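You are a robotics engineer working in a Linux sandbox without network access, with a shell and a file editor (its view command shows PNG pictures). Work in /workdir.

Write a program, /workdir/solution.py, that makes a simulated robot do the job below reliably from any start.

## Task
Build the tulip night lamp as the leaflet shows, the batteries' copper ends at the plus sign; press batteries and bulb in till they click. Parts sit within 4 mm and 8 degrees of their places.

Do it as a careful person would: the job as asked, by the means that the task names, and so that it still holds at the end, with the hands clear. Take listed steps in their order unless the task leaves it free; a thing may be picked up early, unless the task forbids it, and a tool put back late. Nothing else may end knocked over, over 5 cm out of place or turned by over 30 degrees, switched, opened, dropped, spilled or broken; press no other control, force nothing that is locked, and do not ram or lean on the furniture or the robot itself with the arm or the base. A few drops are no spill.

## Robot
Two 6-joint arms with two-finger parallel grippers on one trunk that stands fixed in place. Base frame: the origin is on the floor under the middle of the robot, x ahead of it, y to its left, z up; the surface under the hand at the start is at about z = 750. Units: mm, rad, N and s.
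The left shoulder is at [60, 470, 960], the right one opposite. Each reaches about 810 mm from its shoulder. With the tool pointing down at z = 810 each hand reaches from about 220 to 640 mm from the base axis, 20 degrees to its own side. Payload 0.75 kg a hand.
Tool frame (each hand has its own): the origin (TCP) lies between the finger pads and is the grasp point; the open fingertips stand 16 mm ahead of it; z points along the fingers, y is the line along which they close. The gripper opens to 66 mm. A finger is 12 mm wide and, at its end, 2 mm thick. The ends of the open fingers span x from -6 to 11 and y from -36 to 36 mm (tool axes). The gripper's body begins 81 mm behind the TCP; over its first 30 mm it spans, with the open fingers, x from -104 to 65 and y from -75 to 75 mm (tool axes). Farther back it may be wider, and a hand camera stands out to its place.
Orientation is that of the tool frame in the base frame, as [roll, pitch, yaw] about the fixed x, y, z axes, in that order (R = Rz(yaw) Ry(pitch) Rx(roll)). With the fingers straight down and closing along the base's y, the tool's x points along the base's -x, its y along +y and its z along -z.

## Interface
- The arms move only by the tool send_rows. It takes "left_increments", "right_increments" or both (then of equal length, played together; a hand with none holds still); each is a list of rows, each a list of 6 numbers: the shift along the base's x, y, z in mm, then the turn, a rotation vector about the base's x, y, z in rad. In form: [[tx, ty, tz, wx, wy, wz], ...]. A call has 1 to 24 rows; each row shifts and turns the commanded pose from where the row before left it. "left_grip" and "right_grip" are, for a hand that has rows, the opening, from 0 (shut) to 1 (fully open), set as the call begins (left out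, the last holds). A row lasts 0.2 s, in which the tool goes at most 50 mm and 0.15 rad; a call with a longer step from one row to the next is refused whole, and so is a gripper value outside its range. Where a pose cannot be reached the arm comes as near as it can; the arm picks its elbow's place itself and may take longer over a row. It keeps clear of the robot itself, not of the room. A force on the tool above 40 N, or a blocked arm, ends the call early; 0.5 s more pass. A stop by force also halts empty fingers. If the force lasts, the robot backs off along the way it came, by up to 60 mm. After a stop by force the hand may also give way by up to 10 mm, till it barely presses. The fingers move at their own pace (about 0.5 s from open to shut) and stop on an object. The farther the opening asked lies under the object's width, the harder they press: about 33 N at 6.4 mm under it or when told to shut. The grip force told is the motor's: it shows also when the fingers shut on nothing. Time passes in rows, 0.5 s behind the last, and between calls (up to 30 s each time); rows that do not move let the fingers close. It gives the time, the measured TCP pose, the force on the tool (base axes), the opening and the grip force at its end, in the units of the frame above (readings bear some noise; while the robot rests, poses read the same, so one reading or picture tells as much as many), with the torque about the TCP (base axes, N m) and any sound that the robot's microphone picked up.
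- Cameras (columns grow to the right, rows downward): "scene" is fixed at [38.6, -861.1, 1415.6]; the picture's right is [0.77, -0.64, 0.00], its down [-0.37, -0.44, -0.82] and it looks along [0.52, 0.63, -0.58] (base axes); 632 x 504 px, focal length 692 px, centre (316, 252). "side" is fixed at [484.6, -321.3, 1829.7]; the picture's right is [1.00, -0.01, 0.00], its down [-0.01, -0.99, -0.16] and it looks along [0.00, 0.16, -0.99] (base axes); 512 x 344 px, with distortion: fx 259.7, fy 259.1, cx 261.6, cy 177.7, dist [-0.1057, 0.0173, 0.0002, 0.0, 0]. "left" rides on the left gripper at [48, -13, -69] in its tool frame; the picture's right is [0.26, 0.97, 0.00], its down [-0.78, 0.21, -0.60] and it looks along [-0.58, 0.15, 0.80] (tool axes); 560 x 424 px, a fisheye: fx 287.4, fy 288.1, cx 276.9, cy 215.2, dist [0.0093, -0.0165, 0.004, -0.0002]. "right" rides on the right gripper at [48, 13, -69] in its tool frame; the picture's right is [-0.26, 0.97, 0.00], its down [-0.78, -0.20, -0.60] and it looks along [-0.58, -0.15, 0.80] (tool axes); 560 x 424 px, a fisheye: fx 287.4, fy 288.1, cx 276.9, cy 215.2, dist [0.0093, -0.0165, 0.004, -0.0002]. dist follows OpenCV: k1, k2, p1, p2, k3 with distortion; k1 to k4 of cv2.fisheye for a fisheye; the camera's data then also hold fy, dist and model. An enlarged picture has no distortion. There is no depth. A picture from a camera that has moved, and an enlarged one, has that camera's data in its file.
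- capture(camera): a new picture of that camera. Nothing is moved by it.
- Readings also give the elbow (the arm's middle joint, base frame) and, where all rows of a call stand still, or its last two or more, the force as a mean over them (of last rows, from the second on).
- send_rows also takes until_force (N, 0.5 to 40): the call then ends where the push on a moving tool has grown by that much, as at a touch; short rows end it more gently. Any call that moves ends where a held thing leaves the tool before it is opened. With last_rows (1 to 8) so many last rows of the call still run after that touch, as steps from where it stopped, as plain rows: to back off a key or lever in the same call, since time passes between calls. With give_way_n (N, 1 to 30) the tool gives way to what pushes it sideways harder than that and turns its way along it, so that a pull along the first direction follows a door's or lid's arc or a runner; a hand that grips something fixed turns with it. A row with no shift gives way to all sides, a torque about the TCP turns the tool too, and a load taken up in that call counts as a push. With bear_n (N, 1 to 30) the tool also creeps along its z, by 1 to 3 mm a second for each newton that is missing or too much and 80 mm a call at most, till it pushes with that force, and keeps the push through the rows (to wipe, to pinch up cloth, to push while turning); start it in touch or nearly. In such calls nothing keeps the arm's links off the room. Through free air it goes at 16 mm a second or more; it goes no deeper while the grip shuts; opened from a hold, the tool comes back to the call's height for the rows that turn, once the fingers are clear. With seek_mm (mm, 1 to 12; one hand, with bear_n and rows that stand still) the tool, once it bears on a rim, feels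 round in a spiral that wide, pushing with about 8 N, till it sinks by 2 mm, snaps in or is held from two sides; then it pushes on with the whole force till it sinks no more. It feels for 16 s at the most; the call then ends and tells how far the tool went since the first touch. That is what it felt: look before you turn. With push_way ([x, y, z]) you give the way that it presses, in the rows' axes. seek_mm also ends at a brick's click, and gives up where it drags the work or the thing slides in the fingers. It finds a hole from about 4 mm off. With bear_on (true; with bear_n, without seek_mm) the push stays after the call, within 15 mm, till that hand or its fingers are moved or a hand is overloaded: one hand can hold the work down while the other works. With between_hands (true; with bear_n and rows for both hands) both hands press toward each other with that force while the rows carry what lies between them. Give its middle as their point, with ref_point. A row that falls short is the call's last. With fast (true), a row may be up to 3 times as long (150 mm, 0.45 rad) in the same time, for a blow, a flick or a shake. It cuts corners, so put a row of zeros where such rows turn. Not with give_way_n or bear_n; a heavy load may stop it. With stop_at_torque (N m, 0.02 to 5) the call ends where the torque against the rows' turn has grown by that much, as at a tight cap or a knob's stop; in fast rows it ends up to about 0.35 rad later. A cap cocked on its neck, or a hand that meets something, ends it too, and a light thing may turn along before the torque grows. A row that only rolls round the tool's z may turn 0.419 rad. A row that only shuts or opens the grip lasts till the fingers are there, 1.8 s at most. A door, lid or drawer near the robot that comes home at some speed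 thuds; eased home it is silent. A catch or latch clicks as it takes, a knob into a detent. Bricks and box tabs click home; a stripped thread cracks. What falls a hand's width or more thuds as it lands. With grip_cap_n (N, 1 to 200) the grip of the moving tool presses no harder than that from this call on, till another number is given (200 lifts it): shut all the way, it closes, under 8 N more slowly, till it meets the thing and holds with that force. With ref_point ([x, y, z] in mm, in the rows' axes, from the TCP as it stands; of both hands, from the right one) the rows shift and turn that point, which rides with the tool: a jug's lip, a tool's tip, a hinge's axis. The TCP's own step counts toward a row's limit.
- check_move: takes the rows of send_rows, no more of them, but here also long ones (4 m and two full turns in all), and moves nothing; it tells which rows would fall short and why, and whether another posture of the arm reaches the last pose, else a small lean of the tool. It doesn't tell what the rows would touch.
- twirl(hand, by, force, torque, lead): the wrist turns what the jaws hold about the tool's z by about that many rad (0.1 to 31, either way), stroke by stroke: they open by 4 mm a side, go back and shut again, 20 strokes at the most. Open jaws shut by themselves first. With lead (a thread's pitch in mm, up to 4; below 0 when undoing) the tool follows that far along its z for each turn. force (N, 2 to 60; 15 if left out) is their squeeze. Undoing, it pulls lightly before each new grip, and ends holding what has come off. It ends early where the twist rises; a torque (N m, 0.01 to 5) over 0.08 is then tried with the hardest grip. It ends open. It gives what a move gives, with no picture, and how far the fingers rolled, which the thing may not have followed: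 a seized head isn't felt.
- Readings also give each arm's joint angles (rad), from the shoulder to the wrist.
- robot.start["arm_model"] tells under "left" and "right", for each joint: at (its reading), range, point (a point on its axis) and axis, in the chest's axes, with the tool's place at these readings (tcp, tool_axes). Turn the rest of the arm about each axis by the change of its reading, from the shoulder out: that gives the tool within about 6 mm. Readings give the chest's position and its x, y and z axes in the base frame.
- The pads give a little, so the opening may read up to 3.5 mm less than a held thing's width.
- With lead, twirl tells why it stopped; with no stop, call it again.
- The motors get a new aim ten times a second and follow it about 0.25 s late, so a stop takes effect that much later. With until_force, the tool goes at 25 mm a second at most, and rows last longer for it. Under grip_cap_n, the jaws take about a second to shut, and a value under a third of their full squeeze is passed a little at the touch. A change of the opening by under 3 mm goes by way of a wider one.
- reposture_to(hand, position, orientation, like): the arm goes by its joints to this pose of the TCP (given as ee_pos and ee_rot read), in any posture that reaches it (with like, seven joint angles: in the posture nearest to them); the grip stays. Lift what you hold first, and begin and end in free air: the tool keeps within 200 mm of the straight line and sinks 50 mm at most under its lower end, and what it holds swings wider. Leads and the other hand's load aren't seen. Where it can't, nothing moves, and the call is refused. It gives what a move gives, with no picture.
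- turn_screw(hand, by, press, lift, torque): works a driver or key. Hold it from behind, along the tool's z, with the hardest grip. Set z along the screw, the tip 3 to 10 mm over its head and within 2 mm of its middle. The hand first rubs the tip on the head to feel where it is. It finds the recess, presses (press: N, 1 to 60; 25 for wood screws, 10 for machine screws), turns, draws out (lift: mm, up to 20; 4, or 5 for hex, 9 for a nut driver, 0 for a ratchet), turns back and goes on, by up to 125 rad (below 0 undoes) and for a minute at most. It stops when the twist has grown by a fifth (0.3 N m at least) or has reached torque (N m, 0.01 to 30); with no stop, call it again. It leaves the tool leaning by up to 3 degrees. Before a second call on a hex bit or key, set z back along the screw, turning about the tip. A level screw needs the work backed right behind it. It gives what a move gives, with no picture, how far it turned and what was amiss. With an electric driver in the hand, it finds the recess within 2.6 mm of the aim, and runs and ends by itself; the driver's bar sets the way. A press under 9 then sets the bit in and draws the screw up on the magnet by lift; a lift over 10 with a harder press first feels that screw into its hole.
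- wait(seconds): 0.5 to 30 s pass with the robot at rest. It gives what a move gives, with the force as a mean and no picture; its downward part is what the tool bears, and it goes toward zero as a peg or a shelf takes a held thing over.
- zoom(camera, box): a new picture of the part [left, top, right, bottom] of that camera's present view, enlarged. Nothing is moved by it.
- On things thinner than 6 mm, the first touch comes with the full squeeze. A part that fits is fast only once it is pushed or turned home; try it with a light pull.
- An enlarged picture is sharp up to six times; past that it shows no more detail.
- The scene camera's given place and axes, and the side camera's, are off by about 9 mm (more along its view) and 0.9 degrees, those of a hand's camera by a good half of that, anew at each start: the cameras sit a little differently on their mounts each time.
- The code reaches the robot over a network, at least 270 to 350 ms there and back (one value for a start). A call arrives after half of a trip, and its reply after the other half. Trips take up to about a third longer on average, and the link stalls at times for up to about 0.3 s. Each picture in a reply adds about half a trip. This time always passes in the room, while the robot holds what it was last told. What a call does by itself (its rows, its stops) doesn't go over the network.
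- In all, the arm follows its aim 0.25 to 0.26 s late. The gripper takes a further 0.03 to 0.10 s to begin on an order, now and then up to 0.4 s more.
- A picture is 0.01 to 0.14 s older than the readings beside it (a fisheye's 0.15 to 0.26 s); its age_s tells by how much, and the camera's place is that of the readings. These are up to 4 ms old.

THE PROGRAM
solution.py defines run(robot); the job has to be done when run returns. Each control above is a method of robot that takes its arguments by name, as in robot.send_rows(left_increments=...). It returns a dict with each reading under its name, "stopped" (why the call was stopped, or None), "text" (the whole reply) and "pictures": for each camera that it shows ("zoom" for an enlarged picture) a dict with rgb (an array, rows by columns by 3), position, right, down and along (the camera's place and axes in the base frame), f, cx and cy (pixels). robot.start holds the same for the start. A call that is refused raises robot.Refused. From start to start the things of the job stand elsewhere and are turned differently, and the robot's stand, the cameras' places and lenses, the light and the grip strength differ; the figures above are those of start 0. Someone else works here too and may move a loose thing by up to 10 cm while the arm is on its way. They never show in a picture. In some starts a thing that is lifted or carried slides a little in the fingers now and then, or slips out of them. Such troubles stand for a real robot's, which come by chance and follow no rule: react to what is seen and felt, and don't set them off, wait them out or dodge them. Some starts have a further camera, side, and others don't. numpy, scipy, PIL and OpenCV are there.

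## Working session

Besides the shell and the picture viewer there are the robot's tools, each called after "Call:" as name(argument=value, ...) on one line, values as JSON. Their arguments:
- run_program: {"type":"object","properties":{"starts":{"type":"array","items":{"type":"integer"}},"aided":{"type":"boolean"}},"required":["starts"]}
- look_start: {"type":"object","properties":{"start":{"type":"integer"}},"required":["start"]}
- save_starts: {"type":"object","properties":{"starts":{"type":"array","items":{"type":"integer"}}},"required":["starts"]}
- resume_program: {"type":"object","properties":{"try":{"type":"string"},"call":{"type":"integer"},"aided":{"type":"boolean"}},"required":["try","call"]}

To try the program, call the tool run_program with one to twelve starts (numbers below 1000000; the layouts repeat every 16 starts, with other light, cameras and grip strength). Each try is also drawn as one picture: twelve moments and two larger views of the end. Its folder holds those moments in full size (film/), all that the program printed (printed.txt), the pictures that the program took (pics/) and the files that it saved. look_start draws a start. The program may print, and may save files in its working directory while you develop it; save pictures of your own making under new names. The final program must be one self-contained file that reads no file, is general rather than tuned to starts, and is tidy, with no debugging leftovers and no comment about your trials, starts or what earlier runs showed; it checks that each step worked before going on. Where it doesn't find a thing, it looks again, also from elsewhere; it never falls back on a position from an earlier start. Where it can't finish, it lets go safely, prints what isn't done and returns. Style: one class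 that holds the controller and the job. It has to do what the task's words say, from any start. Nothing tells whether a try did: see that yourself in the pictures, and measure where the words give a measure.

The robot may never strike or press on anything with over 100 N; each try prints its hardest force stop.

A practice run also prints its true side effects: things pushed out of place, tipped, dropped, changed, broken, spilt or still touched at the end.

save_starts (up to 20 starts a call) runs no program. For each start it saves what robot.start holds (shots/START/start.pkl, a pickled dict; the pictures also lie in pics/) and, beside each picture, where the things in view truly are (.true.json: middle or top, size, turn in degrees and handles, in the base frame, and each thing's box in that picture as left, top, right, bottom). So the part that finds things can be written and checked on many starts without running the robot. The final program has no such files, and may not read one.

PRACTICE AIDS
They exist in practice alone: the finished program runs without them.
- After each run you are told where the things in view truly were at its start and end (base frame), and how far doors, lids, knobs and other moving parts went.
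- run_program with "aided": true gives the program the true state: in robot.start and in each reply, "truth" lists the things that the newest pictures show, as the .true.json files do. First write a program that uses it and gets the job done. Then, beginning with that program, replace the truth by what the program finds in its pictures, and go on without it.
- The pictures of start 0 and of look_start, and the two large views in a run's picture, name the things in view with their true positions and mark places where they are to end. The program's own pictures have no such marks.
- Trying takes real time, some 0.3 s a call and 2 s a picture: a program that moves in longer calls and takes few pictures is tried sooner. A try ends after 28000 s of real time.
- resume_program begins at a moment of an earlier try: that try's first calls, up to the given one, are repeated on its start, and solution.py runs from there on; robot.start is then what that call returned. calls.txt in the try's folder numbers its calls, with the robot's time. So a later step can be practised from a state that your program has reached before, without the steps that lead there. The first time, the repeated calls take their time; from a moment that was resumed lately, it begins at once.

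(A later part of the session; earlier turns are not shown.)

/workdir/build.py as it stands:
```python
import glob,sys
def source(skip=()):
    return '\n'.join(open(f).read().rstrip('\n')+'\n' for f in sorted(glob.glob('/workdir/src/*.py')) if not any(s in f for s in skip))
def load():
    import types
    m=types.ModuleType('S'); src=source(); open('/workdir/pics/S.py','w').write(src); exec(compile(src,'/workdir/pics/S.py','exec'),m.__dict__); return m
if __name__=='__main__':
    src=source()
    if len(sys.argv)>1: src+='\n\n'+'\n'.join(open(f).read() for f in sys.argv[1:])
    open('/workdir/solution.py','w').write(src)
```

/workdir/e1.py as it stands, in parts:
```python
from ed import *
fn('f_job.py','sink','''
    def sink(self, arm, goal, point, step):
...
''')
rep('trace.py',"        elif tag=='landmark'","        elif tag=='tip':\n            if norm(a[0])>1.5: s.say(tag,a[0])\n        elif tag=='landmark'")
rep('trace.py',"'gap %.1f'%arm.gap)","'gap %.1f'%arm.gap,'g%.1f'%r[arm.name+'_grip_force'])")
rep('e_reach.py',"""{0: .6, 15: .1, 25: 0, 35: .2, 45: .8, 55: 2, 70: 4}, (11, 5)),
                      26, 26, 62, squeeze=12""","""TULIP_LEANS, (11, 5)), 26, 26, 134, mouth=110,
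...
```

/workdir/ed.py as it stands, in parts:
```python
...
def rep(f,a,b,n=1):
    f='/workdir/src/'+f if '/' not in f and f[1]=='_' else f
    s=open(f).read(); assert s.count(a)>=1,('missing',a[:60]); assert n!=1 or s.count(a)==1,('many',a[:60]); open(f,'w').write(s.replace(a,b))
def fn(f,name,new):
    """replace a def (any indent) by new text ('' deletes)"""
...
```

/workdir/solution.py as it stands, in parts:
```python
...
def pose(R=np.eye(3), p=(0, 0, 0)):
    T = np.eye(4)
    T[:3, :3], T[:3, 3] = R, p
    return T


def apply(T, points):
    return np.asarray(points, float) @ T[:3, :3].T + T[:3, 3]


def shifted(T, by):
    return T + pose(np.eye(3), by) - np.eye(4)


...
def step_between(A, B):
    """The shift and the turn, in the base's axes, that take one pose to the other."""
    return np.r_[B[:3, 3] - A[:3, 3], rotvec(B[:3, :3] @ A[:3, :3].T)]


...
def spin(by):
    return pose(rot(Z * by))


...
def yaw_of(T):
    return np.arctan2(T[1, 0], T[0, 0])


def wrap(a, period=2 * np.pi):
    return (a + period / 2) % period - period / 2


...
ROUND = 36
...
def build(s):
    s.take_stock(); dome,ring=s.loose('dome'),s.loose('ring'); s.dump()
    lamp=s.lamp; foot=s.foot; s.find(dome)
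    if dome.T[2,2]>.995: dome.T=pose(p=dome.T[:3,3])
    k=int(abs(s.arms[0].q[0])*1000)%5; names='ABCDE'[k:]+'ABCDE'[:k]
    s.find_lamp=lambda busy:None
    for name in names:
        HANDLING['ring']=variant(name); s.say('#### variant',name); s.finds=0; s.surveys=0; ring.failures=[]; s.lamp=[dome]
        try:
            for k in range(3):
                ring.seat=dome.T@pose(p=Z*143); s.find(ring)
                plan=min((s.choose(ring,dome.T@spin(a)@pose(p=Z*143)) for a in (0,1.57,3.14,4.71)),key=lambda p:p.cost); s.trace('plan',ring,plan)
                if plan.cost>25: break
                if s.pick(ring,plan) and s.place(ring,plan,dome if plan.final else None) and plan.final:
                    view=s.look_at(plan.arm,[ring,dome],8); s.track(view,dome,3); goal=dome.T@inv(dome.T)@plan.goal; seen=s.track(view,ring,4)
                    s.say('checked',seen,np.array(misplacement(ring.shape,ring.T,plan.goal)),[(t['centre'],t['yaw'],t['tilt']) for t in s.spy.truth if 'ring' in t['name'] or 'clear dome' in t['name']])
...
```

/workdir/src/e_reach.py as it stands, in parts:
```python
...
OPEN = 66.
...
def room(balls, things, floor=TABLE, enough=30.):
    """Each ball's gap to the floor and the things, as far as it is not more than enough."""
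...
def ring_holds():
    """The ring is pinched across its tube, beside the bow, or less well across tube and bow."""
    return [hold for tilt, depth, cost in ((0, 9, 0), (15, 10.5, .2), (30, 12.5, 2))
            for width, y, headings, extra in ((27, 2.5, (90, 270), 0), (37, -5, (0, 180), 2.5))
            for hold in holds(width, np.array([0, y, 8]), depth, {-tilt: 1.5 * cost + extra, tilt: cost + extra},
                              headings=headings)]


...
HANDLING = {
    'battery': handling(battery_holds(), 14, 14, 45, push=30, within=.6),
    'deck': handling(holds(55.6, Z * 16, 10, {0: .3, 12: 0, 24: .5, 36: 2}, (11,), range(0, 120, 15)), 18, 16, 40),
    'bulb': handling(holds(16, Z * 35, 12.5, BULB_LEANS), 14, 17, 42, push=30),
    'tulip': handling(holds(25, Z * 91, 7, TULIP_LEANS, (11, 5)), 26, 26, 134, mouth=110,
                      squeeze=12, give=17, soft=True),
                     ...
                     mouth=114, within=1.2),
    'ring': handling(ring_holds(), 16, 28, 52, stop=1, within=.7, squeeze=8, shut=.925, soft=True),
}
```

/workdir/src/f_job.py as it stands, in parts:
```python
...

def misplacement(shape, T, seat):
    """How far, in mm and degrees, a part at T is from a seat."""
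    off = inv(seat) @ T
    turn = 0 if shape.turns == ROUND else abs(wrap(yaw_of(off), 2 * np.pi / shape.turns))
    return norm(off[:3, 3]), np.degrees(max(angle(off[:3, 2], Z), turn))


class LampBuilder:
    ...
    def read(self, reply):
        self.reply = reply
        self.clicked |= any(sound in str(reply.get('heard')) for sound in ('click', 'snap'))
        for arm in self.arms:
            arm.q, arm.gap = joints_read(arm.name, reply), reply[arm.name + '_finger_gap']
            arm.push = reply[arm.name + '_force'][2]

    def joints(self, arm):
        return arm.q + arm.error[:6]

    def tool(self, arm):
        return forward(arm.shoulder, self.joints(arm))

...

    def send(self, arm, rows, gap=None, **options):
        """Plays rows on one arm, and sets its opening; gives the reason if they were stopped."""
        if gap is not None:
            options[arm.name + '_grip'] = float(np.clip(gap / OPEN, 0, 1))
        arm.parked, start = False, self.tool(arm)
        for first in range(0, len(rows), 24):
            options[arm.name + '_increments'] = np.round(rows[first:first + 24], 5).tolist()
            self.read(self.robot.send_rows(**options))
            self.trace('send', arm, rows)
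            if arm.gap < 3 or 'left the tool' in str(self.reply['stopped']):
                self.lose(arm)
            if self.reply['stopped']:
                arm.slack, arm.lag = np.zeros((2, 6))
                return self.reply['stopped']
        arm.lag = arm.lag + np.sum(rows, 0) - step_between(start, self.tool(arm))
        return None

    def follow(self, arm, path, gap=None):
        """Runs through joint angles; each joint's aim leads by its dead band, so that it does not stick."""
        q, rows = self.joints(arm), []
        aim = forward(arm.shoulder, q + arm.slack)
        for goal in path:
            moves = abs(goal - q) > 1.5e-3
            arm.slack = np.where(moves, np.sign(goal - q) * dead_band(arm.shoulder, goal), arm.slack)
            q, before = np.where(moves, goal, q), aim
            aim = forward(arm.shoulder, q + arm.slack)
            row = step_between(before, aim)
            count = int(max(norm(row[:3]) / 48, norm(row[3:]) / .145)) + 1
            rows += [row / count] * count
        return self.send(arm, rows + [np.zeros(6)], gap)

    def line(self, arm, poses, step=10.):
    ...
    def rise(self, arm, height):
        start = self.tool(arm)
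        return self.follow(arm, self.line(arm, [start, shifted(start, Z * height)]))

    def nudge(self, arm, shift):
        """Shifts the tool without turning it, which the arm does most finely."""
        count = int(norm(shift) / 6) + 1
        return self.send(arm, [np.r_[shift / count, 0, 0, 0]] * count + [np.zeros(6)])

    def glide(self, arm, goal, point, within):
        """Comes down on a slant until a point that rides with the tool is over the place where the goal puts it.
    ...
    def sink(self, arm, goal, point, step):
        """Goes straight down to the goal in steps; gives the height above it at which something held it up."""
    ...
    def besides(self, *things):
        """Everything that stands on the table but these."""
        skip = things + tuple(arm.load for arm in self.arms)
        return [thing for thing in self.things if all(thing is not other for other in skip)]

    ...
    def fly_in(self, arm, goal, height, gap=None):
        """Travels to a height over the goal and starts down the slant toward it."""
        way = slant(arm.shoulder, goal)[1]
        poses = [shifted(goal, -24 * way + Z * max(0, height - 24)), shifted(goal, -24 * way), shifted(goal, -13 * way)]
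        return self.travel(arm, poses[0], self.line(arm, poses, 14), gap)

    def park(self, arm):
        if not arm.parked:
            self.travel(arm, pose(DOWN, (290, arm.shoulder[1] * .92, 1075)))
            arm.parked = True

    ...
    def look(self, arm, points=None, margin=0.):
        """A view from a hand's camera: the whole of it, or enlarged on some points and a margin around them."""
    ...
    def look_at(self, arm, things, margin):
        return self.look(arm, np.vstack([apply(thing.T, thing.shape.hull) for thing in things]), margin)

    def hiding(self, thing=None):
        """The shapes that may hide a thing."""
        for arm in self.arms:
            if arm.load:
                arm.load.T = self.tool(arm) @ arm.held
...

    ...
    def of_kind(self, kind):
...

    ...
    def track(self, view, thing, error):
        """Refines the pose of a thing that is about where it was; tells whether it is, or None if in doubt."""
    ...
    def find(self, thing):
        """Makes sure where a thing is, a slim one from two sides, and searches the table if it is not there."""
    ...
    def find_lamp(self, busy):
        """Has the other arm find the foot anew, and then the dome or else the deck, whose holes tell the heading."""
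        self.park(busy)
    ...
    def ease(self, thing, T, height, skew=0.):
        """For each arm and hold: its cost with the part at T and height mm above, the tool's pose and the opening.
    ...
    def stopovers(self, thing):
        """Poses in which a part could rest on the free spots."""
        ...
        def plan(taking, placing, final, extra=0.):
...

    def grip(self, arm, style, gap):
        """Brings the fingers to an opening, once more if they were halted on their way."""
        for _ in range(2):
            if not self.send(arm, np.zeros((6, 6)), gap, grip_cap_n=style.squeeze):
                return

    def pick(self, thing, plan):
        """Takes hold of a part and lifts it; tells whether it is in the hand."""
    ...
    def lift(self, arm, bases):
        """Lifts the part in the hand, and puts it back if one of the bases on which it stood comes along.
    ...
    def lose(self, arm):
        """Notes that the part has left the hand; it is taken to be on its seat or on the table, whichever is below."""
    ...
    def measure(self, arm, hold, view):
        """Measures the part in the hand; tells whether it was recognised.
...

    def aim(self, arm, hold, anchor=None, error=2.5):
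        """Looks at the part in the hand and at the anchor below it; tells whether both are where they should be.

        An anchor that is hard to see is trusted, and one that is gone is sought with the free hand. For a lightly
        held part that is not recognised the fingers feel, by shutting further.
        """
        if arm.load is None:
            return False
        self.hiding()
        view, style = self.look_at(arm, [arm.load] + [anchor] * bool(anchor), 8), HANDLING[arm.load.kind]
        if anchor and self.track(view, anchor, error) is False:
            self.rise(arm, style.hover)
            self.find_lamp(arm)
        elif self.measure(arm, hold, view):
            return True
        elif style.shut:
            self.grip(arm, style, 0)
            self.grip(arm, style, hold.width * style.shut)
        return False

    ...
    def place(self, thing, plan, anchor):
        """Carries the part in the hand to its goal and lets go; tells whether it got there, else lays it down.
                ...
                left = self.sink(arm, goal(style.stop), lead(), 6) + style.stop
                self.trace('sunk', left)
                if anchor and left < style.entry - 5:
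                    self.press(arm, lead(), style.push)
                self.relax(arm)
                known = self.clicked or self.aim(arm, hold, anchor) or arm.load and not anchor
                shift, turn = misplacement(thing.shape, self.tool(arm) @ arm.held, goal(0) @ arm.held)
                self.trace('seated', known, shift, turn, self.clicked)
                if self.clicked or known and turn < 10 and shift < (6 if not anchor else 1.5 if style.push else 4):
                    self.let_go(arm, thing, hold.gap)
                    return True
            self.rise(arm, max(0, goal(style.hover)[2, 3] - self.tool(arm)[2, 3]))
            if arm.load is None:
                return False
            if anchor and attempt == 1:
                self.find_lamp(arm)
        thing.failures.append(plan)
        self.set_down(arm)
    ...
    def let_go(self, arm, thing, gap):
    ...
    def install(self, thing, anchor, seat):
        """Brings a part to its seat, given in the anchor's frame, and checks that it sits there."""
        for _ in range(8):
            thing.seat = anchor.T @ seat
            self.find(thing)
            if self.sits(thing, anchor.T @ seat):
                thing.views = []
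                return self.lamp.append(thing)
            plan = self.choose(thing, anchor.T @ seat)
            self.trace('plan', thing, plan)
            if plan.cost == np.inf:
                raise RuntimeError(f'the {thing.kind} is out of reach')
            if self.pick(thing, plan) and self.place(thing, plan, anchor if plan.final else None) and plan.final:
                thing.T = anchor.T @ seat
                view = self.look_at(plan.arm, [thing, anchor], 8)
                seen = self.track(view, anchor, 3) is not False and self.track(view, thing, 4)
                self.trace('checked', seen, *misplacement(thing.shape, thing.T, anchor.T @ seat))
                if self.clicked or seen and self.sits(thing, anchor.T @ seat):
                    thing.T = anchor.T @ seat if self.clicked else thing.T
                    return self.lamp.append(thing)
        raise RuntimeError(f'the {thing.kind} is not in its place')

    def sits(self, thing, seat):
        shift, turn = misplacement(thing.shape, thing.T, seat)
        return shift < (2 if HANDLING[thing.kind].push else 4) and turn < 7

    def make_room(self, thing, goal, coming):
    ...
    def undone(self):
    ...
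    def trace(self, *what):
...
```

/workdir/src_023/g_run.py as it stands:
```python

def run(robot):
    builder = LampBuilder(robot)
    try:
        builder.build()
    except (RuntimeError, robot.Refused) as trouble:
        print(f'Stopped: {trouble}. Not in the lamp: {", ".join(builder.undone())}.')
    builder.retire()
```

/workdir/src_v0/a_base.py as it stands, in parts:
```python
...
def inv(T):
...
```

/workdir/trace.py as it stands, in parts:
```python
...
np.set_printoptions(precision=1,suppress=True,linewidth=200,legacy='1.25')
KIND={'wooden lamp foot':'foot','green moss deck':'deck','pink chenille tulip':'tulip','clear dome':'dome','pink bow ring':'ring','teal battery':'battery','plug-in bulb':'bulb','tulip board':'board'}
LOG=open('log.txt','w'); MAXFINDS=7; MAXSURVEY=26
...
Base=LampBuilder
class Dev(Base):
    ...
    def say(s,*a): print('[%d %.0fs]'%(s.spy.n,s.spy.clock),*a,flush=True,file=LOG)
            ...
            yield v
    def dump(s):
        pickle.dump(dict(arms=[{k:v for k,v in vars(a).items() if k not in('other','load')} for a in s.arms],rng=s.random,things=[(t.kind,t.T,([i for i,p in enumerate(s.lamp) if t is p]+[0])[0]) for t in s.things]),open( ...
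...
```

```bash
cd /workdir && cat ed.py && cat src/d_vision.py | sed -n 1,299p
```

```text
import re
def rep(f,a,b,n=1):
    f='/workdir/src/'+f if '/' not in f and f[1]=='_' else f
    s=open(f).read(); assert s.count(a)>=1,('missing',a[:60]); assert n!=1 or s.count(a)==1,('many',a[:60]); open(f,'w').write(s.replace(a,b))
def fn(f,name,new):
    """replace a def (any indent) by new text ('' deletes)"""
    f='/workdir/src/'+f if '/' not in f and f[1]=='_' else f
    L=open(f).read().split('\n'); i=[k for k,l in enumerate(L) if re.match(r'\s*def %s\('%name,l)]; assert len(i)==1,(name,i); i=i[0]
    ind=len(L[i])-len(L[i].lstrip()); j=i+1
    while j<len(L) and (not L[j].strip() or len(L[j])-len(L[j].lstrip())>ind): j+=1
    if new.strip():
        while not L[j-1].strip(): j-=1
        L[i:j]=new.strip('\n').split('\n')
    else: L[i:j]=[]
    open(f,'w').write('\n'.join(L))

# ---------------------------------------------------------------- pictures


def ramp(x, zero, one):
    return np.clip((x - zero) / (one - zero), 0, 1)


def band(x, a, b, c, d):
    return ramp(x, a, b) * ramp(x, d, c)


COLOURS = {
    'wood': lambda h, s, v: band(h, 14, 22, 42, 52) * ramp(s, .22, .36) * ramp(v, .08, .16),
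    'pale': lambda h, s, v: band(h, 8, 18, 44, 56) * ramp(s, .07, .17) * ramp(v, .08, .16),
    'knob': lambda h, s, v: band(h, 14, 22, 40, 48) * ramp(s, .26, .55) * ramp(v, .12, .25),
    'black': lambda h, s, v: ramp(s + v, .8, .58),
    'red': lambda h, s, v: band(h, -20, -10, 8, 16) * ramp(s, .45, .6) * ramp(v, .12, .2),
    'green': lambda h, s, v: band(h, 75, 90, 130, 145) * ramp(s, .2, .32) * ramp(v, .05, .1),
    'stem': lambda h, s, v: band(h, 112, 128, 165, 178) * ramp(s, .2, .35) * ramp(v, .04, .09),
    'hole': lambda h, s, v: 1 - v,
    'teal': lambda h, s, v: band(h, 162, 174, 198, 210) * ramp(s, .22, .38) * ramp(v, .06, .12),
    'copper': lambda h, s, v: band(h, 0, 8, 23, 29) * ramp(s, .42, .58) * ramp(v, .12, .22),
    'pink': lambda h, s, v: band(h, -48, -38, -14, -4) * ramp(s, .18, .3) * ramp(v, .1, .2),
    'gold': lambda h, s, v: band(h, 28, 36, 62, 75) * ramp(s, .22, .4) * ramp(v, .12, .22),
    'cream': lambda h, s, v: band(h, 36, 43, 65, 85) * band(s, .05, .12, .4, .55) * ramp(v, .25, .42),
    'white': lambda h, s, v: ramp(s, .2, .1) * ramp(v, .25, .42),
    'glass': lambda h, s, v: np.sqrt(v * (1 - s)),
    'any': lambda h, s, v: .6 + 0 * v,
}


def member(colour, rgb):
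    """How well each pixel fits a colour's name, from 0 to 1."""
    h, s, v = cv2.split(cv2.cvtColor(rgb.astype(np.float32) / 255, cv2.COLOR_RGB2HSV))
    return COLOURS[colour](np.where(h > 270, h - 360, h), s, v).astype(np.float32)


def colour_gains(rgb):
    """The gains that take the cast out of a camera's greys."""
    pixels = cv2.GaussianBlur(rgb.astype(np.float32), (0, 0), 2).reshape(-1, 3)
    greys = pixels[(np.ptp(pixels, axis=1) < .2 * pixels.max(1)) & (pixels.max(1) > 25)]
    return np.median(greys.mean(1, keepdims=True) / greys, 0) * np.float32([1, 1.01, .99])


def tint(view, colour, blur):
    """Where a view shows a colour, blurred by so many pixels."""
    key = colour, round(max(.6, blur), 1)
    if key not in view.tints:
        view.tints[key] = cv2.GaussianBlur(member(colour, view.tone) * (1 - view.mask), (0, 0), key[1])
    return view.tints[key]


def lens_of(picture):
    return Record(f=np.array([picture['f'], picture.get('fy', picture['f'])]),
                  centre=np.array([picture['cx'], picture['cy']]),
                  k=np.array(picture['dist']) if picture.get('model') == 'fisheye' else None)


def camera_of(picture):
    u, _, vt = np.linalg.svd(np.array([picture[axis] for axis in ('right', 'down', 'along')]).T)
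    return pose(u @ vt, picture['position'])


def bend(k, t):
    return t * (1 + t ** 2 * (k[0] + t ** 2 * (k[1] + t ** 2 * (k[2] + t ** 2 * k[3]))))


def project(lens, points):
    """Pixels of points given in the camera's axes."""
    flat, depth = points[..., :2], points[..., 2:]
    if lens.k is None:
        return flat / np.maximum(depth, 1e-3) * lens.f + lens.centre
    r = norm(flat, axis=-1, keepdims=True) + 1e-9
    return flat / r * bend(lens.k, np.arctan2(r, depth)) * lens.f + lens.centre


def pixels_of(view, points):
    return project(view.lens, apply(inv(view.T), points))


def rays_of(view, pixels):
    """Directions of sight, in the base frame."""
    flat = (np.asarray(pixels, float) - view.lens.centre) / view.lens.f
    r = norm(flat, axis=-1, keepdims=True) + 1e-9
    t = np.arctan(r) if view.lens.k is None else r - (bend(view.lens.k, r) - r)
    return np.concatenate([flat / r * np.sin(t), np.cos(t)], -1) @ view.T[:3, :3].T


def sample(image, pixels, outside=None):
    at = np.asarray(pixels, np.float32)
    border = dict(borderMode=cv2.BORDER_REPLICATE) if outside is None else dict(borderValue=outside)
    return cv2.remap(image, at[..., 0], at[..., 1], cv2.INTER_LINEAR, **border)


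def covered(view, pixels):
    """Whether pixels lie outside the picture or behind the fingers."""
    return sample(view.mask, pixels, 1.) > .3


# ---------------------------------------------------------------- fitting a shape to pictures

FINEST = .7
SHEEN = 1.8
FEWEST = 10
ALIKE = 8


def find_edges(view, shape, T, reach, others):
    """For each point of the shape's outline, the likeliest edge within reach pixels across it."""
    seen = inv(view.T) @ T
    points, tangents, ways, colours = outline(shape, inv(seen)[:3, 3], [(s, inv(T) @ P) for s, P in others])
    pixels = project(view.lens, apply(seen, points))
    keep = ~covered(view, pixels[None])[0] if len(points) else np.zeros(0, bool)
    if keep.sum() < 8:
        return None
    points, tangents, ways, colours, pixels = (a[keep] for a in (points, tangents, ways, colours, pixels))
    across = unit(project(view.lens, apply(seen, points + .05 * tangents)) - pixels)[:, ::-1] * (1, -1)
    across *= np.sign(((project(view.lens, apply(seen, points + .05 * ways)) - pixels) * across).sum(1))[:, None]
    sheen = int(2 * SHEEN / view.grain)
    offsets = np.arange(-int(2 * reach) - 7 - sheen, int(2 * reach) + 8) / 2
    tone = sample(view.tone, pixels[:, None] + across[:, None] * offsets[None, :, None])
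    fits = np.zeros(tone.shape[:2], np.float32)
    for colour in set(colours):
        fits[colours == colour] = member(colour, tone[colours == colour])
    inside = np.maximum(fits, .45 * np.maximum.accumulate(fits, 1))
    tone, fits, inside, offsets = tone[:, sheen:], fits[:, sheen:], inside[:, sheen:], offsets[sheen:]
    slope = norm(tone[:, 7:-3] - tone[:, 3:-7], axis=2)
    worth = (slope / (slope + 12) * inside[:, :-10] * (1 - .7 * fits[:, 10:]))[:, 1:-1]
    worth *= (slope[:, 1:-1] >= slope[:, :-2]) & (slope[:, 1:-1] > slope[:, 2:])
    offsets = offsets[6:-6]
    best, row = np.argmax(worth * np.exp(-.7 * (offsets / reach) ** 2), 1), np.arange(len(points))
    a, b, c = (slope[row, best + i] for i in range(3))
    offset = offsets[best] + np.clip(.25 * (a - c) / np.minimum(a - 2 * b + c, -1e-6), -.25, .25)
    return Record(points=points, across=across, colours=colours, worth=worth[row, best],
                  targets=pixels + across * offset[:, None])


def misfit(view, edges, T):
    """The edges' distances from the outline, and how these change with the shape's pose."""
    seen = inv(view.T) @ T
    pixels = project(view.lens, apply(seen, edges.points))
    moved = project(view.lens, apply(seen, edges.points + .01 * np.eye(3)[:, None]))
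    G = ((moved - pixels) * edges.across).sum(2).T / .01
    return ((edges.targets - pixels) * edges.across).sum(1), np.hstack([G, np.cross(edges.points, G)])


def coarser(view, point, grain):
    """The view with pixels no finer than grain mm at the point; its own grain is told."""
    own = norm(point - view.T[:3, 3]) / view.lens.f[0]
    k = min(1., own / grain)
    tone, mask = (cv2.resize(image, None, fx=k, fy=k, interpolation=cv2.INTER_AREA)
                  for image in (view.tone, view.mask))
    lens = Record(f=view.lens.f * k, centre=(view.lens.centre + .5) * k - .5, k=view.lens.k)
    return Record(lens=lens, T=view.T, tone=tone, mask=mask, tints={}, grain=own / k)


def fit(views, shape, T, error, spreads, others=(), pivot=np.eye(4)):
    """The shape's pose, as the first view has it, that best explains the edges in all the views.

    It is drawn toward the pose T, which is up to error mm off and is trusted to the six spreads along and about
    the axes of a pivot in its own frame. Each further camera may be a little off, and each view may swell or
    shrink the outline.
    """
    plays = [1e-3] + [1. if view.arm is views[0].arm else 3. for view in views[1:]]
    spreads = np.concatenate([spreads] + [[play, play, play, .5, .5] for play in plays])
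    start, own = T, np.zeros((len(views), 5))
    trust = block_diag(pivot[:3, :3].T, pivot[:3, :3].T, np.eye(own.size))
    trust[:3, 3:6] = np.cross(pivot[:3, 3], pivot[:3, :3].T)
    trust /= spreads[:, None]
    for reach in [error, *np.geomspace(error, FINEST, 2 + int(1.6 * np.log(error / FINEST))), FINEST]:
        scaled = [coarser(view, apply(T, shape.middle), reach / 4) for view in views]
        found = [find_edges(view, shape, shifted(T, slip), max(2.5, (reach + shape.fuzz) / view.grain), others)
                 for view, slip in zip(scaled, own[:, :3])]
        for width in (2.5, 1.5, 1.):
            off = inv(start) @ T
            rates = [trust @ block_diag(off[:3, :3], off[:3, :3], np.eye(own.size))]
            misses = [-np.r_[untwist(inv(pivot) @ off @ pivot), own.ravel()] / spreads]
            for i, (view, edges) in enumerate(zip(scaled, found)):
                if edges is None:
                    continue
                r, J = misfit(view, edges, shifted(T, own[i, :3]))
                fuzzy = (edges.colours == 'pink') & (shape.fuzz > 0)
                blur = np.hypot(1, fuzzy * shape.fuzz / view.grain)
                edges.good = (abs(r) < np.maximum(1.3 * blur, .45 / view.grain)) & (edges.worth > .07)
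                swell = np.c_[~fuzzy, fuzzy] * blur[:, None]
                r -= swell @ own[i, 3:]
                weight = np.sqrt(np.minimum(3 * edges.worth, 1) / ALIKE) / (1 + (r / width / blur) ** 2) / blur
                rate = np.c_[J, np.kron(np.eye(len(views))[i], np.c_[J[:, :3] @ T[:3, :3].T, swell])]
                rates.append(rate * weight[:, None])
                misses.append(r * weight)
            rates = np.vstack(rates)
            doubt = inv(rates.T @ rates)
            step = doubt @ rates.T @ np.concatenate(misses)
            T, own = T @ twist(step[:6]), own + step[6:].reshape(-1, 5)
    good, colours = (found[0].good, found[0].colours) if found[0] else np.zeros((2, 0))
    hits, counts = np.array([(good[colours == c].sum(), (colours == c).sum()) for c in set(colours)] or [(0, 0)]).T
    weakest = ((hits + FEWEST) / (counts + FEWEST)).min()
    return Record(T=T, view=views[0], share=hits.sum() / (len(good) + FEWEST) * min(1, .55 + weakest), weakest=weakest,
                  even=np.mean(hits / (counts + FEWEST)), count=len(good), doubt=doubt[:6, :6], edges=found, slips=own[:, :3], scaled=scaled)


def likeness(view, shape, poses, width):
    """How well the shape's colours fill its outline, for many poses that look much alike."""
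    seen = inv(view.T) @ np.asarray(poses)
    points, _, ways, colours = outline(shape, inv(seen[len(seen) // 2])[:3, 3])
    pick = slice(None, None, max(1, len(points) // 120))
    points, ways, colours = points[pick], ways[pick], colours[pick]
    total = np.zeros(len(seen))
    for colour, sign in product(set(colours) - {'any'}, (1, -1)):
        at = (points - sign * width * ways)[colours == colour]
        pixels = project(view.lens, np.einsum('kij,nj->kni', seen[:, :3, :3], at) + seen[:, None, :3, 3])
        total += sign * sample(tint(view, colour, width / 2 / view.grain), pixels, 0.).sum(1)
    return total / max(1, len(points))


def search(view, shape, starts, error, count=1, turn=0.):
    """The few poses at which the shape's colours match best, each within error mm and a turn of one of the starts."""
    middle = apply(starts[0], shape.middle)
    steps, scaled, found = np.linspace(-error, error, 11), coarser(view, middle, error / 16), []
    shifts = np.array(list(product(steps, steps, steps[2::3]))) @ frame(middle - view.T[:3, 3]).T
    for T in starts:
        poses = np.tile(T, (len(shifts), 1, 1))
        poses[:, :3, 3] += shifts
        scores = likeness(scaled, shape, poses, min(error / 4, 2.5 * shape.step))
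        found.append((scores.max(), poses[scores.argmax()]))
    best = [T for _, T in sorted(found, key=lambda item: -item[0])[:count]]
    if error < 9:
        return best
    turns = {-2 * turn / 3, 0, 2 * turn / 3}
    return [search(view, shape, [swung(T, apply(T, shape.middle), Z * a) for a in turns], error / 3, 1, turn / 3)[0]
            for T in best]


def turn_to_marks(view, shape, T):
    """The pose turned about its axis if that clearly brings the shape's marks onto their colours."""
    poses = T @ np.array(spins(shape.headings, 2 * np.pi / shape.turns))
    scaled, total = coarser(view, T[:3, 3], .5), 0
    for colour, points in shape.marks:
        pixels = pixels_of(scaled, np.array([apply(P, points) for P in poses]))
        total += sample(tint(scaled, colour, 1.5 / scaled.grain), pixels, 0.).sum(1)
    total[0] += .1 + .25 * np.ptp(total)
    return poses[np.argmax(total)]


def onto_stem_end(view, T, pinch, others):
    """A held tulip's pose, swung about the pinch till its tip is where the view shows the stem to end."""
    eye, heights = view.T[:3, 3], np.arange(-60, 36, .5)
    line, across = apply(T, heights[:, None] * Z), unit(np.cross(T[:3, 2], eye - pinch))
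    pixels = pixels_of(view, np.array([line + across * side for side in (-3.2, -.4, 0, .4, 3.2)]))
    tone, unseen = sample(view.tone, pixels), covered(view, pixels).any(0)
    middle = tone[1:4].mean(0, keepdims=True)
    contrast = norm(tone[[0, 4]] - middle, axis=2).min(0)
    end = np.argmin(np.cumsum(member('stem', middle)[0] * contrast / (contrast + 8) * ~unseen - .2))
    best = min((swung(T, pinch, across * a) for a in np.arange(-120, 121) * .003),
               key=lambda P: angle(P[:3, 3] - eye, line[end] - eye))
    sight = spread(best[:3, 3], eye, 3)[1:]
    hidden = any(distance(part, apply(inv(P), sight)).min() < 1.5 for shape, P in others for part in opaque(shape))
    return T if hidden or heights[end] > 33 or unseen[max(0, end - 3)] and heights[end] > 0 else best


def patches(view, colour, radius, level):
    """Places at a level where the view shows a patch of that colour and about that size, best first."""
    cell = max(2.5, radius / 8)
    xs, ys = np.arange(170, 700, cell), np.arange(-330, 330, cell) + view.T[1, 3]
    grid = np.stack(np.broadcast_arrays(xs[:, None], ys[None], level), -1)
    image = sample(tint(view, colour, .6), pixels_of(view, grid), 0.)
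    inside, around = (cv2.GaussianBlur(image, (0, 0), k * radius / cell) for k in (.6, 1.5))
    score = inside - around
    peaks = np.argwhere((score > .04) & (score == cv2.dilate(score, np.ones((int(2 * radius / cell),) * 2))))
    return [grid[i, j] for i, j in sorted(peaks, key=lambda peak: -score[tuple(peak)])]


def recognise(view, shape, starts, error, others, spreads):
    """The best fit of a shape from any of the starts, which differ in heading; its marks then set the heading.

    A lying part that fits badly is also tried as if it leant on something.
    """
    results, turn = [], np.pi / len(starts) * (len(starts) > 1)
    for tilt in (0, .38, -.38) if abs(starts[0][2, 2]) < .7 else (0,):
        tilted = [swung(T, apply(T, shape.sign[2]), tilt * np.cross(T[:3, 2], Z)) for T in starts]
        results += [fit([view], shape, T, 3 + shape.radius / 20, spreads, others)
                    for T in search(view, shape, tilted, error, 3, turn)]
        best = max(results, key=lambda result: result.share)
        if best.share > .78:
            break
    return fit([view], shape, turn_to_marks(view, shape, best.T), 2, spreads, others) if shape.marks else best


def unexplained(view, point, colour, others):
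    """Whether none of the others is in front of a point, and none of that colour behind it."""
    eye = view.T[:3, 3]
    line = np.linspace(eye, point + (point - eye) * (point[2] - TABLE) / (eye[2] - point[2]), 200)
    for shape, T in others:
        alike = shape.sign and shape.sign[0] == colour.replace('knob', 'wood')
        points = apply(inv(T), line if alike else line[line[:, 2] >= point[2] + 15])
        if any(distance(part, points).min(initial=9) < (6 if alike else 1) for part in opaque(shape)):
            return False
    return True
```

```bash
cd /workdir && grep -n "install\|thud\|passed\|picked\|placed\|plan " runs/024_start52/log.txt | cut -c1-150 | sed -n 1,60p; tail -25 runs/024_start52/printed.txt | cut -c1-250
```

```text
56:[72 208s] plan ring [ 496.1 -151.9  752.4] right cost 0.2 final lean -0 gap 39
69:[83 234s] picked True
91:[99 262s] placed True
98:[105 277s] plan ring [ 317.1 -512.3  904.1] right cost 0.2 via [385.2 -57.5 750. ] lean 15 gap 39
115:[119 308s] picked False
292:[482 1079s] === install deck
294:[485 1087s] plan deck [ 296.  -327.4  760.8] right cost 0.3 final lean -0 gap 66
304:[494 1103s] picked True
325:[509 1139s] placed True
329:[510 1139s] === install bulb
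332:[515 1154s] plan bulb [292.1 179.9 763.3] left cost 9.6 final lean 75 gap 28
344:[526 1187s] picked False
347:[531 1201s] plan bulb [293.1 180.  763.2] left cost 10.3 via [293.3  94.5 763.2] lean 90 gap 40
355:[539 1226s]   ! left None thud F [-0.8 -0.6  7.4]
359:[541 1228s] picked True
374:[553 1257s] placed True
377:[558 1272s] plan bulb [294.4  92.3 763.5] right cost 2.5 final lean 75 gap 28
392:[572 1304s] picked True
416:[590 1344s] placed True
420:[591 1344s] === install tulip
423:[597 1367s] plan tulip [366.3 173.8 757.4] left cost 1.2 final lean 40 gap 36
439:[611 1394s] picked True
471:[636 1441s] placed True
475:[637 1441s] === install tulip
478:[642 1457s] plan tulip [367.8 100.  756.7] right cost 0.3 final lean 33 gap 36
494:[656 1486s] picked True
531:[684 1539s] placed True
535:[685 1539s] === install tulip
541:[696 1568s] plan tulip [370.3  25.3 756.6] right cost 0.2 final lean 25 gap 36
557:[710 1593s] picked True
590:[736 1637s] placed True
```

```bash
cd /workdir && sed -n '329,360p' runs/024_start52/log.txt | cut -c1-150; python3 - <<'E'
import pickle
V=pickle.load(open('runs/024_start52/views.pkl','rb'))
for v in V:
    if v['n'] in (3,4,5,511,512,513,515,517,518,528,529,531,533,540,541):
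        print(v['n'],[(t['name'][:8],t['centre']) for t in v['truth'] if 'batt' in t['name'] or 'bulb' in t['name']])
E
ls runs/024_start52/pics | sed -n '1,400p' | tr '\n' ' ' | grep -o "5[1-4][0-9]_[a-z]*.png" | tr '\n' ' '
```

```text
[510 1139s] === install bulb
[513 1150s] fit find bulb 0.85 moved [-1.4 -0.8  1.8  1.9  0.2  0.4] vs [8.4 3.2 0.3]
[515 1154s] fit track bulb 0.88 moved [-0.1  0.2 -0.2 -0.4 -0.1 -0.2] vs [8.2 3.5 0.3]
[515 1154s] plan bulb [292.1 179.9 763.3] left cost 9.6 final lean 75 gap 28
[516 1166s]     mv r [  -8.1 -559.3  218.7   -2.9   32.6 -181.7] -> [ 407.6 -290.2 1068.8] F [5.4 1.7 0.9] gap 66.2 g0.1
[517 1169s]     mv r [  -8.1 -559.3  218.7   -2.9   32.6 -181.7] -> [ 303.9 -436.9 1082.9] F [4.9 1.  1.7] gap 66.2 g0.1
[518 1175s]     mv l [   7.2 -298.2 -280.9   14.6    3.1  -82.5] -> [290.  131.5 800.5] F [ 0.4 -0.3  1.4] gap 28.0 g0.1
[519 1176s]     mv l [   7.2 -298.2 -280.9   14.6    3.1  -82.5] -> [290.2 131.9 800. ] F [ 0.7 -1.4  2.3] gap 28.0 g0.0
[520 1176s] fit track bulb 0.90 moved [ 1.4 -0.1  0.1  0.1  0.  -0. ] vs [9.6 3.4 0.4]
[521 1180s]     mv l [ 3.7  6.2  1.4 -0.9 -0.7  1.2] -> [293.  138.4 800.4] F [-0.1 -2.1  2.6] gap 28.0 g0.1
[522 1181s]     mv l [ 2.1  1.4 -6.   0.   0.   0. ] -> [294.9 139.6 794.4] F [ 0.4 -1.1  2.8] gap 28.0 g0.0
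[523 1183s]     mv l [ 0.5  0.7 -8.1  0.   0.   0. ] -> [296.6 140.8 786.5] F [0.  0.4 1.8] gap 28.0 g0.1
[524 1184s]     mv l [-1.1 -0.6 -8.3  0.   0.   0. ] -> [297.1 139.9 781.6] F [-1.1  0.5  8.5] gap 28.0 g0.2
[525 1185s]     mv l [-0.9  0.4 -3.5  0.   0.   0. ] -> [297.2 140.  781.5] F [-1.8  0.9 16.3] gap 28.0 g0.1
[526 1187s]     mv l [ 2.9 -7.  53.9 -1.7 -0.7  0.1] -> [295.2 141.8 811.9] F [ 1.   0.  -4.2] gap 28.0 g0.0
[526 1187s] picked False
[528 1191s] fit find bulb 0.92 moved [ 0.2 -0.2 -0.6 -0.4 -0.1 -0.3] vs [ 9.7  3.1 -0.1]
[531 1201s] fit track bulb 0.88 moved [-0.5  0.5  0.4  0.2  0.   0.1] vs [9.2 3.6 0.3]
[531 1201s] plan bulb [293.1 180.  763.2] left cost 10.3 via [293.3  94.5 763.2] lean 90 gap 40
[532 1212s]     mv l [  4.3 -35.2 -17.3  16.    4.1  97.6] -> [290.1 131.5 863.1] F [-2.3  4.7 -0.1] gap 39.6 g0.0
[533 1214s]     mv l [  4.3 -35.2 -17.3  16.    4.1  97.6] -> [291.3 135.  806.5] F [-0.5 -1.4  1.4] gap 39.6 g0.0
[534 1214s] fit track bulb 0.90 moved [ 0.3 -0.3  0.2 -0.  -0.  -0. ] vs [9.5 3.3 0.4]
[535 1218s]     mv l [ 3.   5.7 -4.3  1.7  1.6  0.8] -> [294.5 139.  802.8] F [-0.4 -0.7  1.4] gap 39.6 g0.1
[536 1219s]     mv l [ 0.7  3.  -6.3  0.   0.   0. ] -> [295.5 143.3 796.1] F [-0.4 -1.4  2.5] gap 39.6 g0.1
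[537 1221s]     mv l [ 0.3 -0.4 -8.5  0.   0.   0. ] -> [296.1 143.6 788. ] F [-0.2 -1.3  2.5] gap 39.6 g0.1
[538 1222s]     mv l [-0.4 -0.7 -8.9  0.   0.   0. ] -> [296.1 143.5 778.5] F [-0.5 -0.3  5.6] gap 39.6 g0.0
[539 1226s]   ! left None thud F [-0.8 -0.6  7.4]
[539 1226s]     mv l [0. 0. 0. 0. 0. 0.] -> [295.8 142.5 778.6] F [-0.8 -0.6  7.4] gap 17.0 g33.0
[540 1228s]     mv l [ 3.5 -6.9 58.5 -1.6 -0.8  0.1] -> [296.6 143.6 818.7] F [-0.3 -0.1 -3.4] gap 16.4 g33.2
[541 1228s] fit slid bulb 0.53 moved [ 3.8  1.8 17.8 20.8 11.3 -3.6] vs [6.7 4.4 6.4]
[541 1228s] picked True
[542 1236s]     mv l [  5.4 -79.  -26.1 -18.8 -13.6   6.1] -> [298.   54.5 810.5] F [-1.1 -0.8  2.7] gap 16.4 g32.9
3 [('teal bat', [271.0, 212.0, 765.0]), ('teal bat', [418.0, 81.0, 762.0]), ('plug-in ', [286.0, 154.0, 765.0])]
4 [('teal bat', [271.0, 212.0, 765.0]), ('teal bat', [418.0, 81.0, 762.0]), ('plug-in ', [286.0, 154.0, 765.0])]
5 [('teal bat', [271.0, 212.0, 765.0]), ('teal bat', [418.0, 81.0, 762.0]), ('plug-in ', [286.0, 154.0, 765.0])]
513 [('teal bat', [271.0, 212.0, 765.0]), ('teal bat', [418.0, 81.0, 762.0]), ('plug-in ', [286.0, 154.0, 765.0])]
515 [('teal bat', [271.0, 212.0, 765.0]), ('teal bat', [418.0, 81.0, 762.0]), ('plug-in ', [286.0, 154.0, 765.0])]
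528 [('teal bat', [271.0, 212.0, 765.0]), ('teal bat', [418.0, 81.0, 762.0]), ('plug-in ', [286.0, 154.0, 765.0])]
531 [('teal bat', [271.0, 212.0, 765.0]), ('teal bat', [418.0, 81.0, 762.0]), ('plug-in ', [286.0, 154.0, 765.0])]
541 [('teal bat', [100.0, 324.0, 7.0]), ('teal bat', [422.0, 82.0, 762.0]), ('plug-in ', [287.0, 155.0, 808.0])]
```

```bash
cd /workdir && cp -r src src_024 && cat > e25.py <<'E'
from ed import *
J='f_job.py'
rep(J,"""            arm.push = reply[arm.name + '_force'][2]
""","""            arm.push, arm.squeeze = reply[arm.name + '_force'][2], reply[arm.name + '_grip_force']
""")
fn(J,'send','''
    def send(self, arm, rows, gap=None, **options):
        """Plays rows on one arm, and sets its opening; gives the reason if they were stopped.

        The robot may report a lightly pinched part as gone while the fingers still feel it; they are believed.
        """
        if gap is not None:
            options[arm.name + '_grip'] = float(np.clip(gap / OPEN, 0, 1))
        arm.parked, start = False, self.tool(arm)
        for first in range(0, len(rows), 24):
            options[arm.name + '_increments'] = np.round(rows[first:first + 24], 5).tolist()
            self.read(self.robot.send_rows(**options))
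            self.trace('send', arm, rows)
            stopped, options = self.reply['stopped'], {}
            if arm.load and (arm.gap < 3 or arm.squeeze < .5 or slipped(stopped) and not HANDLING[arm.load.kind].shut):
                self.lose(arm)
            if stopped:
                arm.slack, arm.lag = np.zeros((2, 6))
                return stopped
        arm.lag = arm.lag + np.sum(rows, 0) - step_between(start, self.tool(arm))
        return None
''')
rep(J,'''def misplacement(''','''def slipped(stopped):
    return 'left the tool' in str(stopped)


def misplacement(''')
rep(J,"""        return self.send(arm, rows + [np.zeros(6)], gap)
""","""        stopped = self.send(arm, rows + [np.zeros(6)], gap)
        if slipped(stopped) and arm.load and path:
            return self.follow(arm, path[norm(path - self.joints(arm), axis=1).argmin() + 1:])
        return stopped
""")
rep(J,"""        return self.send(arm, [np.r_[shift / count, 0, 0, 0]] * count + [np.zeros(6)])
""","""        stopped = self.send(arm, [np.r_[shift / count, 0, 0, 0]] * count + [np.zeros(6)])
        return None if slipped(stopped) and arm.load else stopped
""")
fn(J,'grip','''
    def grip(self, arm, style, gap):
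        """Brings the fingers to an opening, and orders it anew if a stop by force has halted them."""
        stopped = self.send(arm, np.zeros((6, 6)), gap, grip_cap_n=style.squeeze)
        if stopped:
            self.send(arm, np.zeros((8, 6)), None if slipped(stopped) else gap)
''')
fn(J,'pick','''
    def take_hold(self, thing, plan):
        """Closes the fingers on a part; gives the things on which it stands, or None if it was not gripped."""
        arm, hold, style = plan.arm, plan.hold, HANDLING[thing.kind]
        before, pads = thing.T, apply(inv(hold.T), hold.point)
        self.park(arm.other)
        stopped = self.fly_in(arm, shifted(thing.T @ plan.grasp, Z * style.reach_in), 30, plan.gap)
        view = self.look_at(arm, [thing], 10)
        seen = not stopped and self.track(view, thing, 4)
        if not stopped and (seen is False or max(misplacement(thing.shape, thing.T, before)) > 10):
            return None
        bases = [other for other in self.besides(thing)
                 if room(np.r_[thing.T[:3, 3], 0], [other], 0) < 0 and self.track(view, other, 5)]
        goal = thing.T @ plan.grasp
        if seen and self.glide(arm, shifted(goal, Z * style.reach_in), pads, 1.) and self.sink(arm, goal, pads, 10) < 3:
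            thing.views = []
            self.grip(arm, style, hold.width * style.shut)
            if -3 < hold.width - arm.gap < style.give and arm.squeeze > .5:
                held = inv(self.tool(arm)) @ goal @ inv(hold.T)
                arm.load, arm.held = thing, shifted(held, -Y * apply(held, hold.point)[1])
                return bases
            self.send(arm, np.zeros((4, 6)), plan.gap)
        thing.failures.append(plan)
        self.rise(arm, 40)
        return None

    def pick(self, thing, plan):
        """Takes hold of a part and lifts it; tells whether it is in the hand."""
        arm, bases = plan.arm, self.take_hold(thing, plan)
        if bases is None:
            return False
        self.lift(arm, bases)
        self.aim(arm, plan.hold)
        if arm.load is None:
            thing.failures.append(plan)
            self.send(arm, np.zeros((4, 6)), plan.gap)
            self.rise(arm, 40)
        return arm.load is not None

    def square_up(self, thing, plan):
        """Turns a part that is on its seat but askew, with the wrist alone."""
        if self.take_hold(thing, plan) is not None:
            axis = self.tool(plan.arm)[:3, 2]
            turn = wrap(yaw_of(plan.goal) - yaw_of(thing.T), 2 * np.pi / thing.shape.turns) / axis[2]
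            self.send(plan.arm, [np.r_[0, 0, 0, axis * turn / 6]] * 6 + [np.zeros(6)])
            self.let_go(plan.arm, thing, plan.hold.gap)
''')
fn(J,'aim','''
    def aim(self, arm, hold, anchor=None, error=2.5):
        """Looks at the part in the hand and at the anchor below it; tells whether both are where they should be.

        An anchor that is hard to see is trusted, and one that is gone is sought with the free hand.
        """
        if arm.load is None:
            return False
        self.hiding()
        view = self.look_at(arm, [arm.load] + [anchor] * bool(anchor), 8)
        if anchor and self.track(view, anchor, error) is False:
            self.rise(arm, HANDLING[arm.load.kind].hover)
            self.find_lamp(arm)
            return False
        return self.measure(arm, hold, view)
''')
rep(J,"""                if self.clicked or known and turn < 10 and shift < (6 if not anchor else 1.5 if style.push else 4):
""","""                allowed = 6 if not anchor else 1.5 if style.push else max(4, 4 + style.stop)
                if self.clicked or known and turn < 10 and shift < allowed:
""")
rep(J,"""            if self.pick(thing, plan) and self.place(thing, plan, anchor if plan.final else None) and plan.final:
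""","""            shift, turn = misplacement(thing.shape, thing.T, plan.goal)
            if thing.shape.turns != ROUND and shift < 3 and turn < 25 and len(thing.failures) < 2:
                self.square_up(thing, plan)
            elif self.pick(thing, plan) and self.place(thing, plan, anchor if plan.final else None) and plan.final:
""")
rep(J,"and turn < 7\n","and turn < (7 if thing.shape.turns == ROUND else 5.5)\n")
R='e_reach.py'
rep(R,"((27, 2.5, (90, 270), 0), (37, -5, (0, 180), 2.5))","((26, 2.5, (90, 270), 0), (35, -4.5, (0, 180), 2.5))")
rep(R,"{-tilt: 1.5 * cost + extra, tilt: cost + extra},\n                              headings=headings)]","{-tilt: 1.5 * cost + extra, tilt: cost + extra},\n                              (13, 7), headings)]")
rep(R,"stop=1, within=.7, squeeze=8, shut=.925, soft=True)","stop=2, within=.7, shut=.93, soft=True)")
rep('g_run.py',"except (RuntimeError, robot.Refused) as trouble:","except Exception as trouble:")
rep('trace.py',"    def dump(s):","    def undone(s):\n        traceback.print_exc(file=LOG); return Base.undone(s)\n    def square_up(s,*a):\n        s.loud=1; s.say('square up'); Base.square_up(s,*a); s.loud=0\n    def dump(s):")
E
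python3 e25.py && cat > x_ring2.py <<'E'
def build(s):
    Base.build(s)
    dome,ring=s.of_kind('dome')[0],s.of_kind('ring')[0]
    def truth(tag):
        s.look(s.arms[0]); s.say(tag,[(t['name'][:9],t['centre'],t['yaw'],t['tilt']) for t in s.spy.truth if 'ring' in t['name'] or 'clear dome' in t['name'] or 'foot' in t['name']])
    truth('#### done')
    for name,shut in (('turn',.93),('A',.955),('B',.905)):
        s.say('#### variant',name); s.finds=0; s.surveys=0; ring.failures=[]; s.lamp=[p for p in s.lamp if p is not ring]; HANDLING['ring'].shut=shut
        if name=='turn':
            s.install(ring,dome,spin(.21)@pose(p=Z*143))
        else:
            s.find(ring); here=s.ease(ring,ring.T,60); best=None
            for via in s.stopovers(ring):
                a,b=min(zip(here,s.ease(ring,via,50)),key=lambda p:p[0].cost+p[1].cost+p[0].hold.cost)
                p=Record(arm=a.arm,hold=a.hold,gap=a.gap,cost=a.cost+b.cost+a.hold.cost,final=False,grasp=inv(ring.T)@a.tool,goal=b.tool@inv(a.hold.T))
                best=p if best is None or p.cost<best.cost else best
            s.trace('plan',ring,best)
            if s.pick(ring,best): s.place(ring,best,None)
            s.install(ring,dome,pose(p=Z*143))
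        truth('result')
Dev.build=build
E
python3 build.py trace.py x_ring2.py && python3 -c "
import ast;ast.parse(open('/workdir/solution.py').read())" && sed -n '/def lift/,/def lose/p' src/f_job.py | head -20
```

```text
    def lift(self, arm, bases):
        """Lifts the part in the hand, and puts it back if one of the bases on which it stood comes along.

        A standing tulip is first set upright, or it would jam in its hole.
        """
        start, T = self.tool(arm), self.tool(arm) @ arm.held
        upright = swung(start, apply(T, Z * 10), np.cross(T[:3, 2], Z) * (arm.load.kind == 'tulip' and T[2, 2] > .9))
        self.follow(arm, self.line(arm, [start, upright, shifted(upright, Z * 45)]))
        if arm.load and bases:
            self.hiding()
            view = self.look_at(arm, [arm.load], 10)
            if any(self.track(view, base, 5) is False for base in bases):
                self.follow(arm, self.line(arm, [self.tool(arm), upright]))
                self.lose(arm)

    def lose(self, arm):
```

```bash
cd /workdir && python3 - <<'E'
from ed import *
J='f_job.py'
rep(J," and turn < 25 and len(thing.failures) < 2:"," and turn < 25:")
rep(J,"""            self.let_go(plan.arm, thing, plan.hold.gap)
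""","""            self.let_go(plan.arm, thing, plan.hold.gap)
            thing.failures.append(plan)
""")
E
python3 build.py trace.py x_ring2.py && python3 -m pyflakes solution.py 2>/dev/null | head; python3 -c "
import ast;ast.parse(open('/workdir/solution.py').read())"
```

```text
(no output)
```

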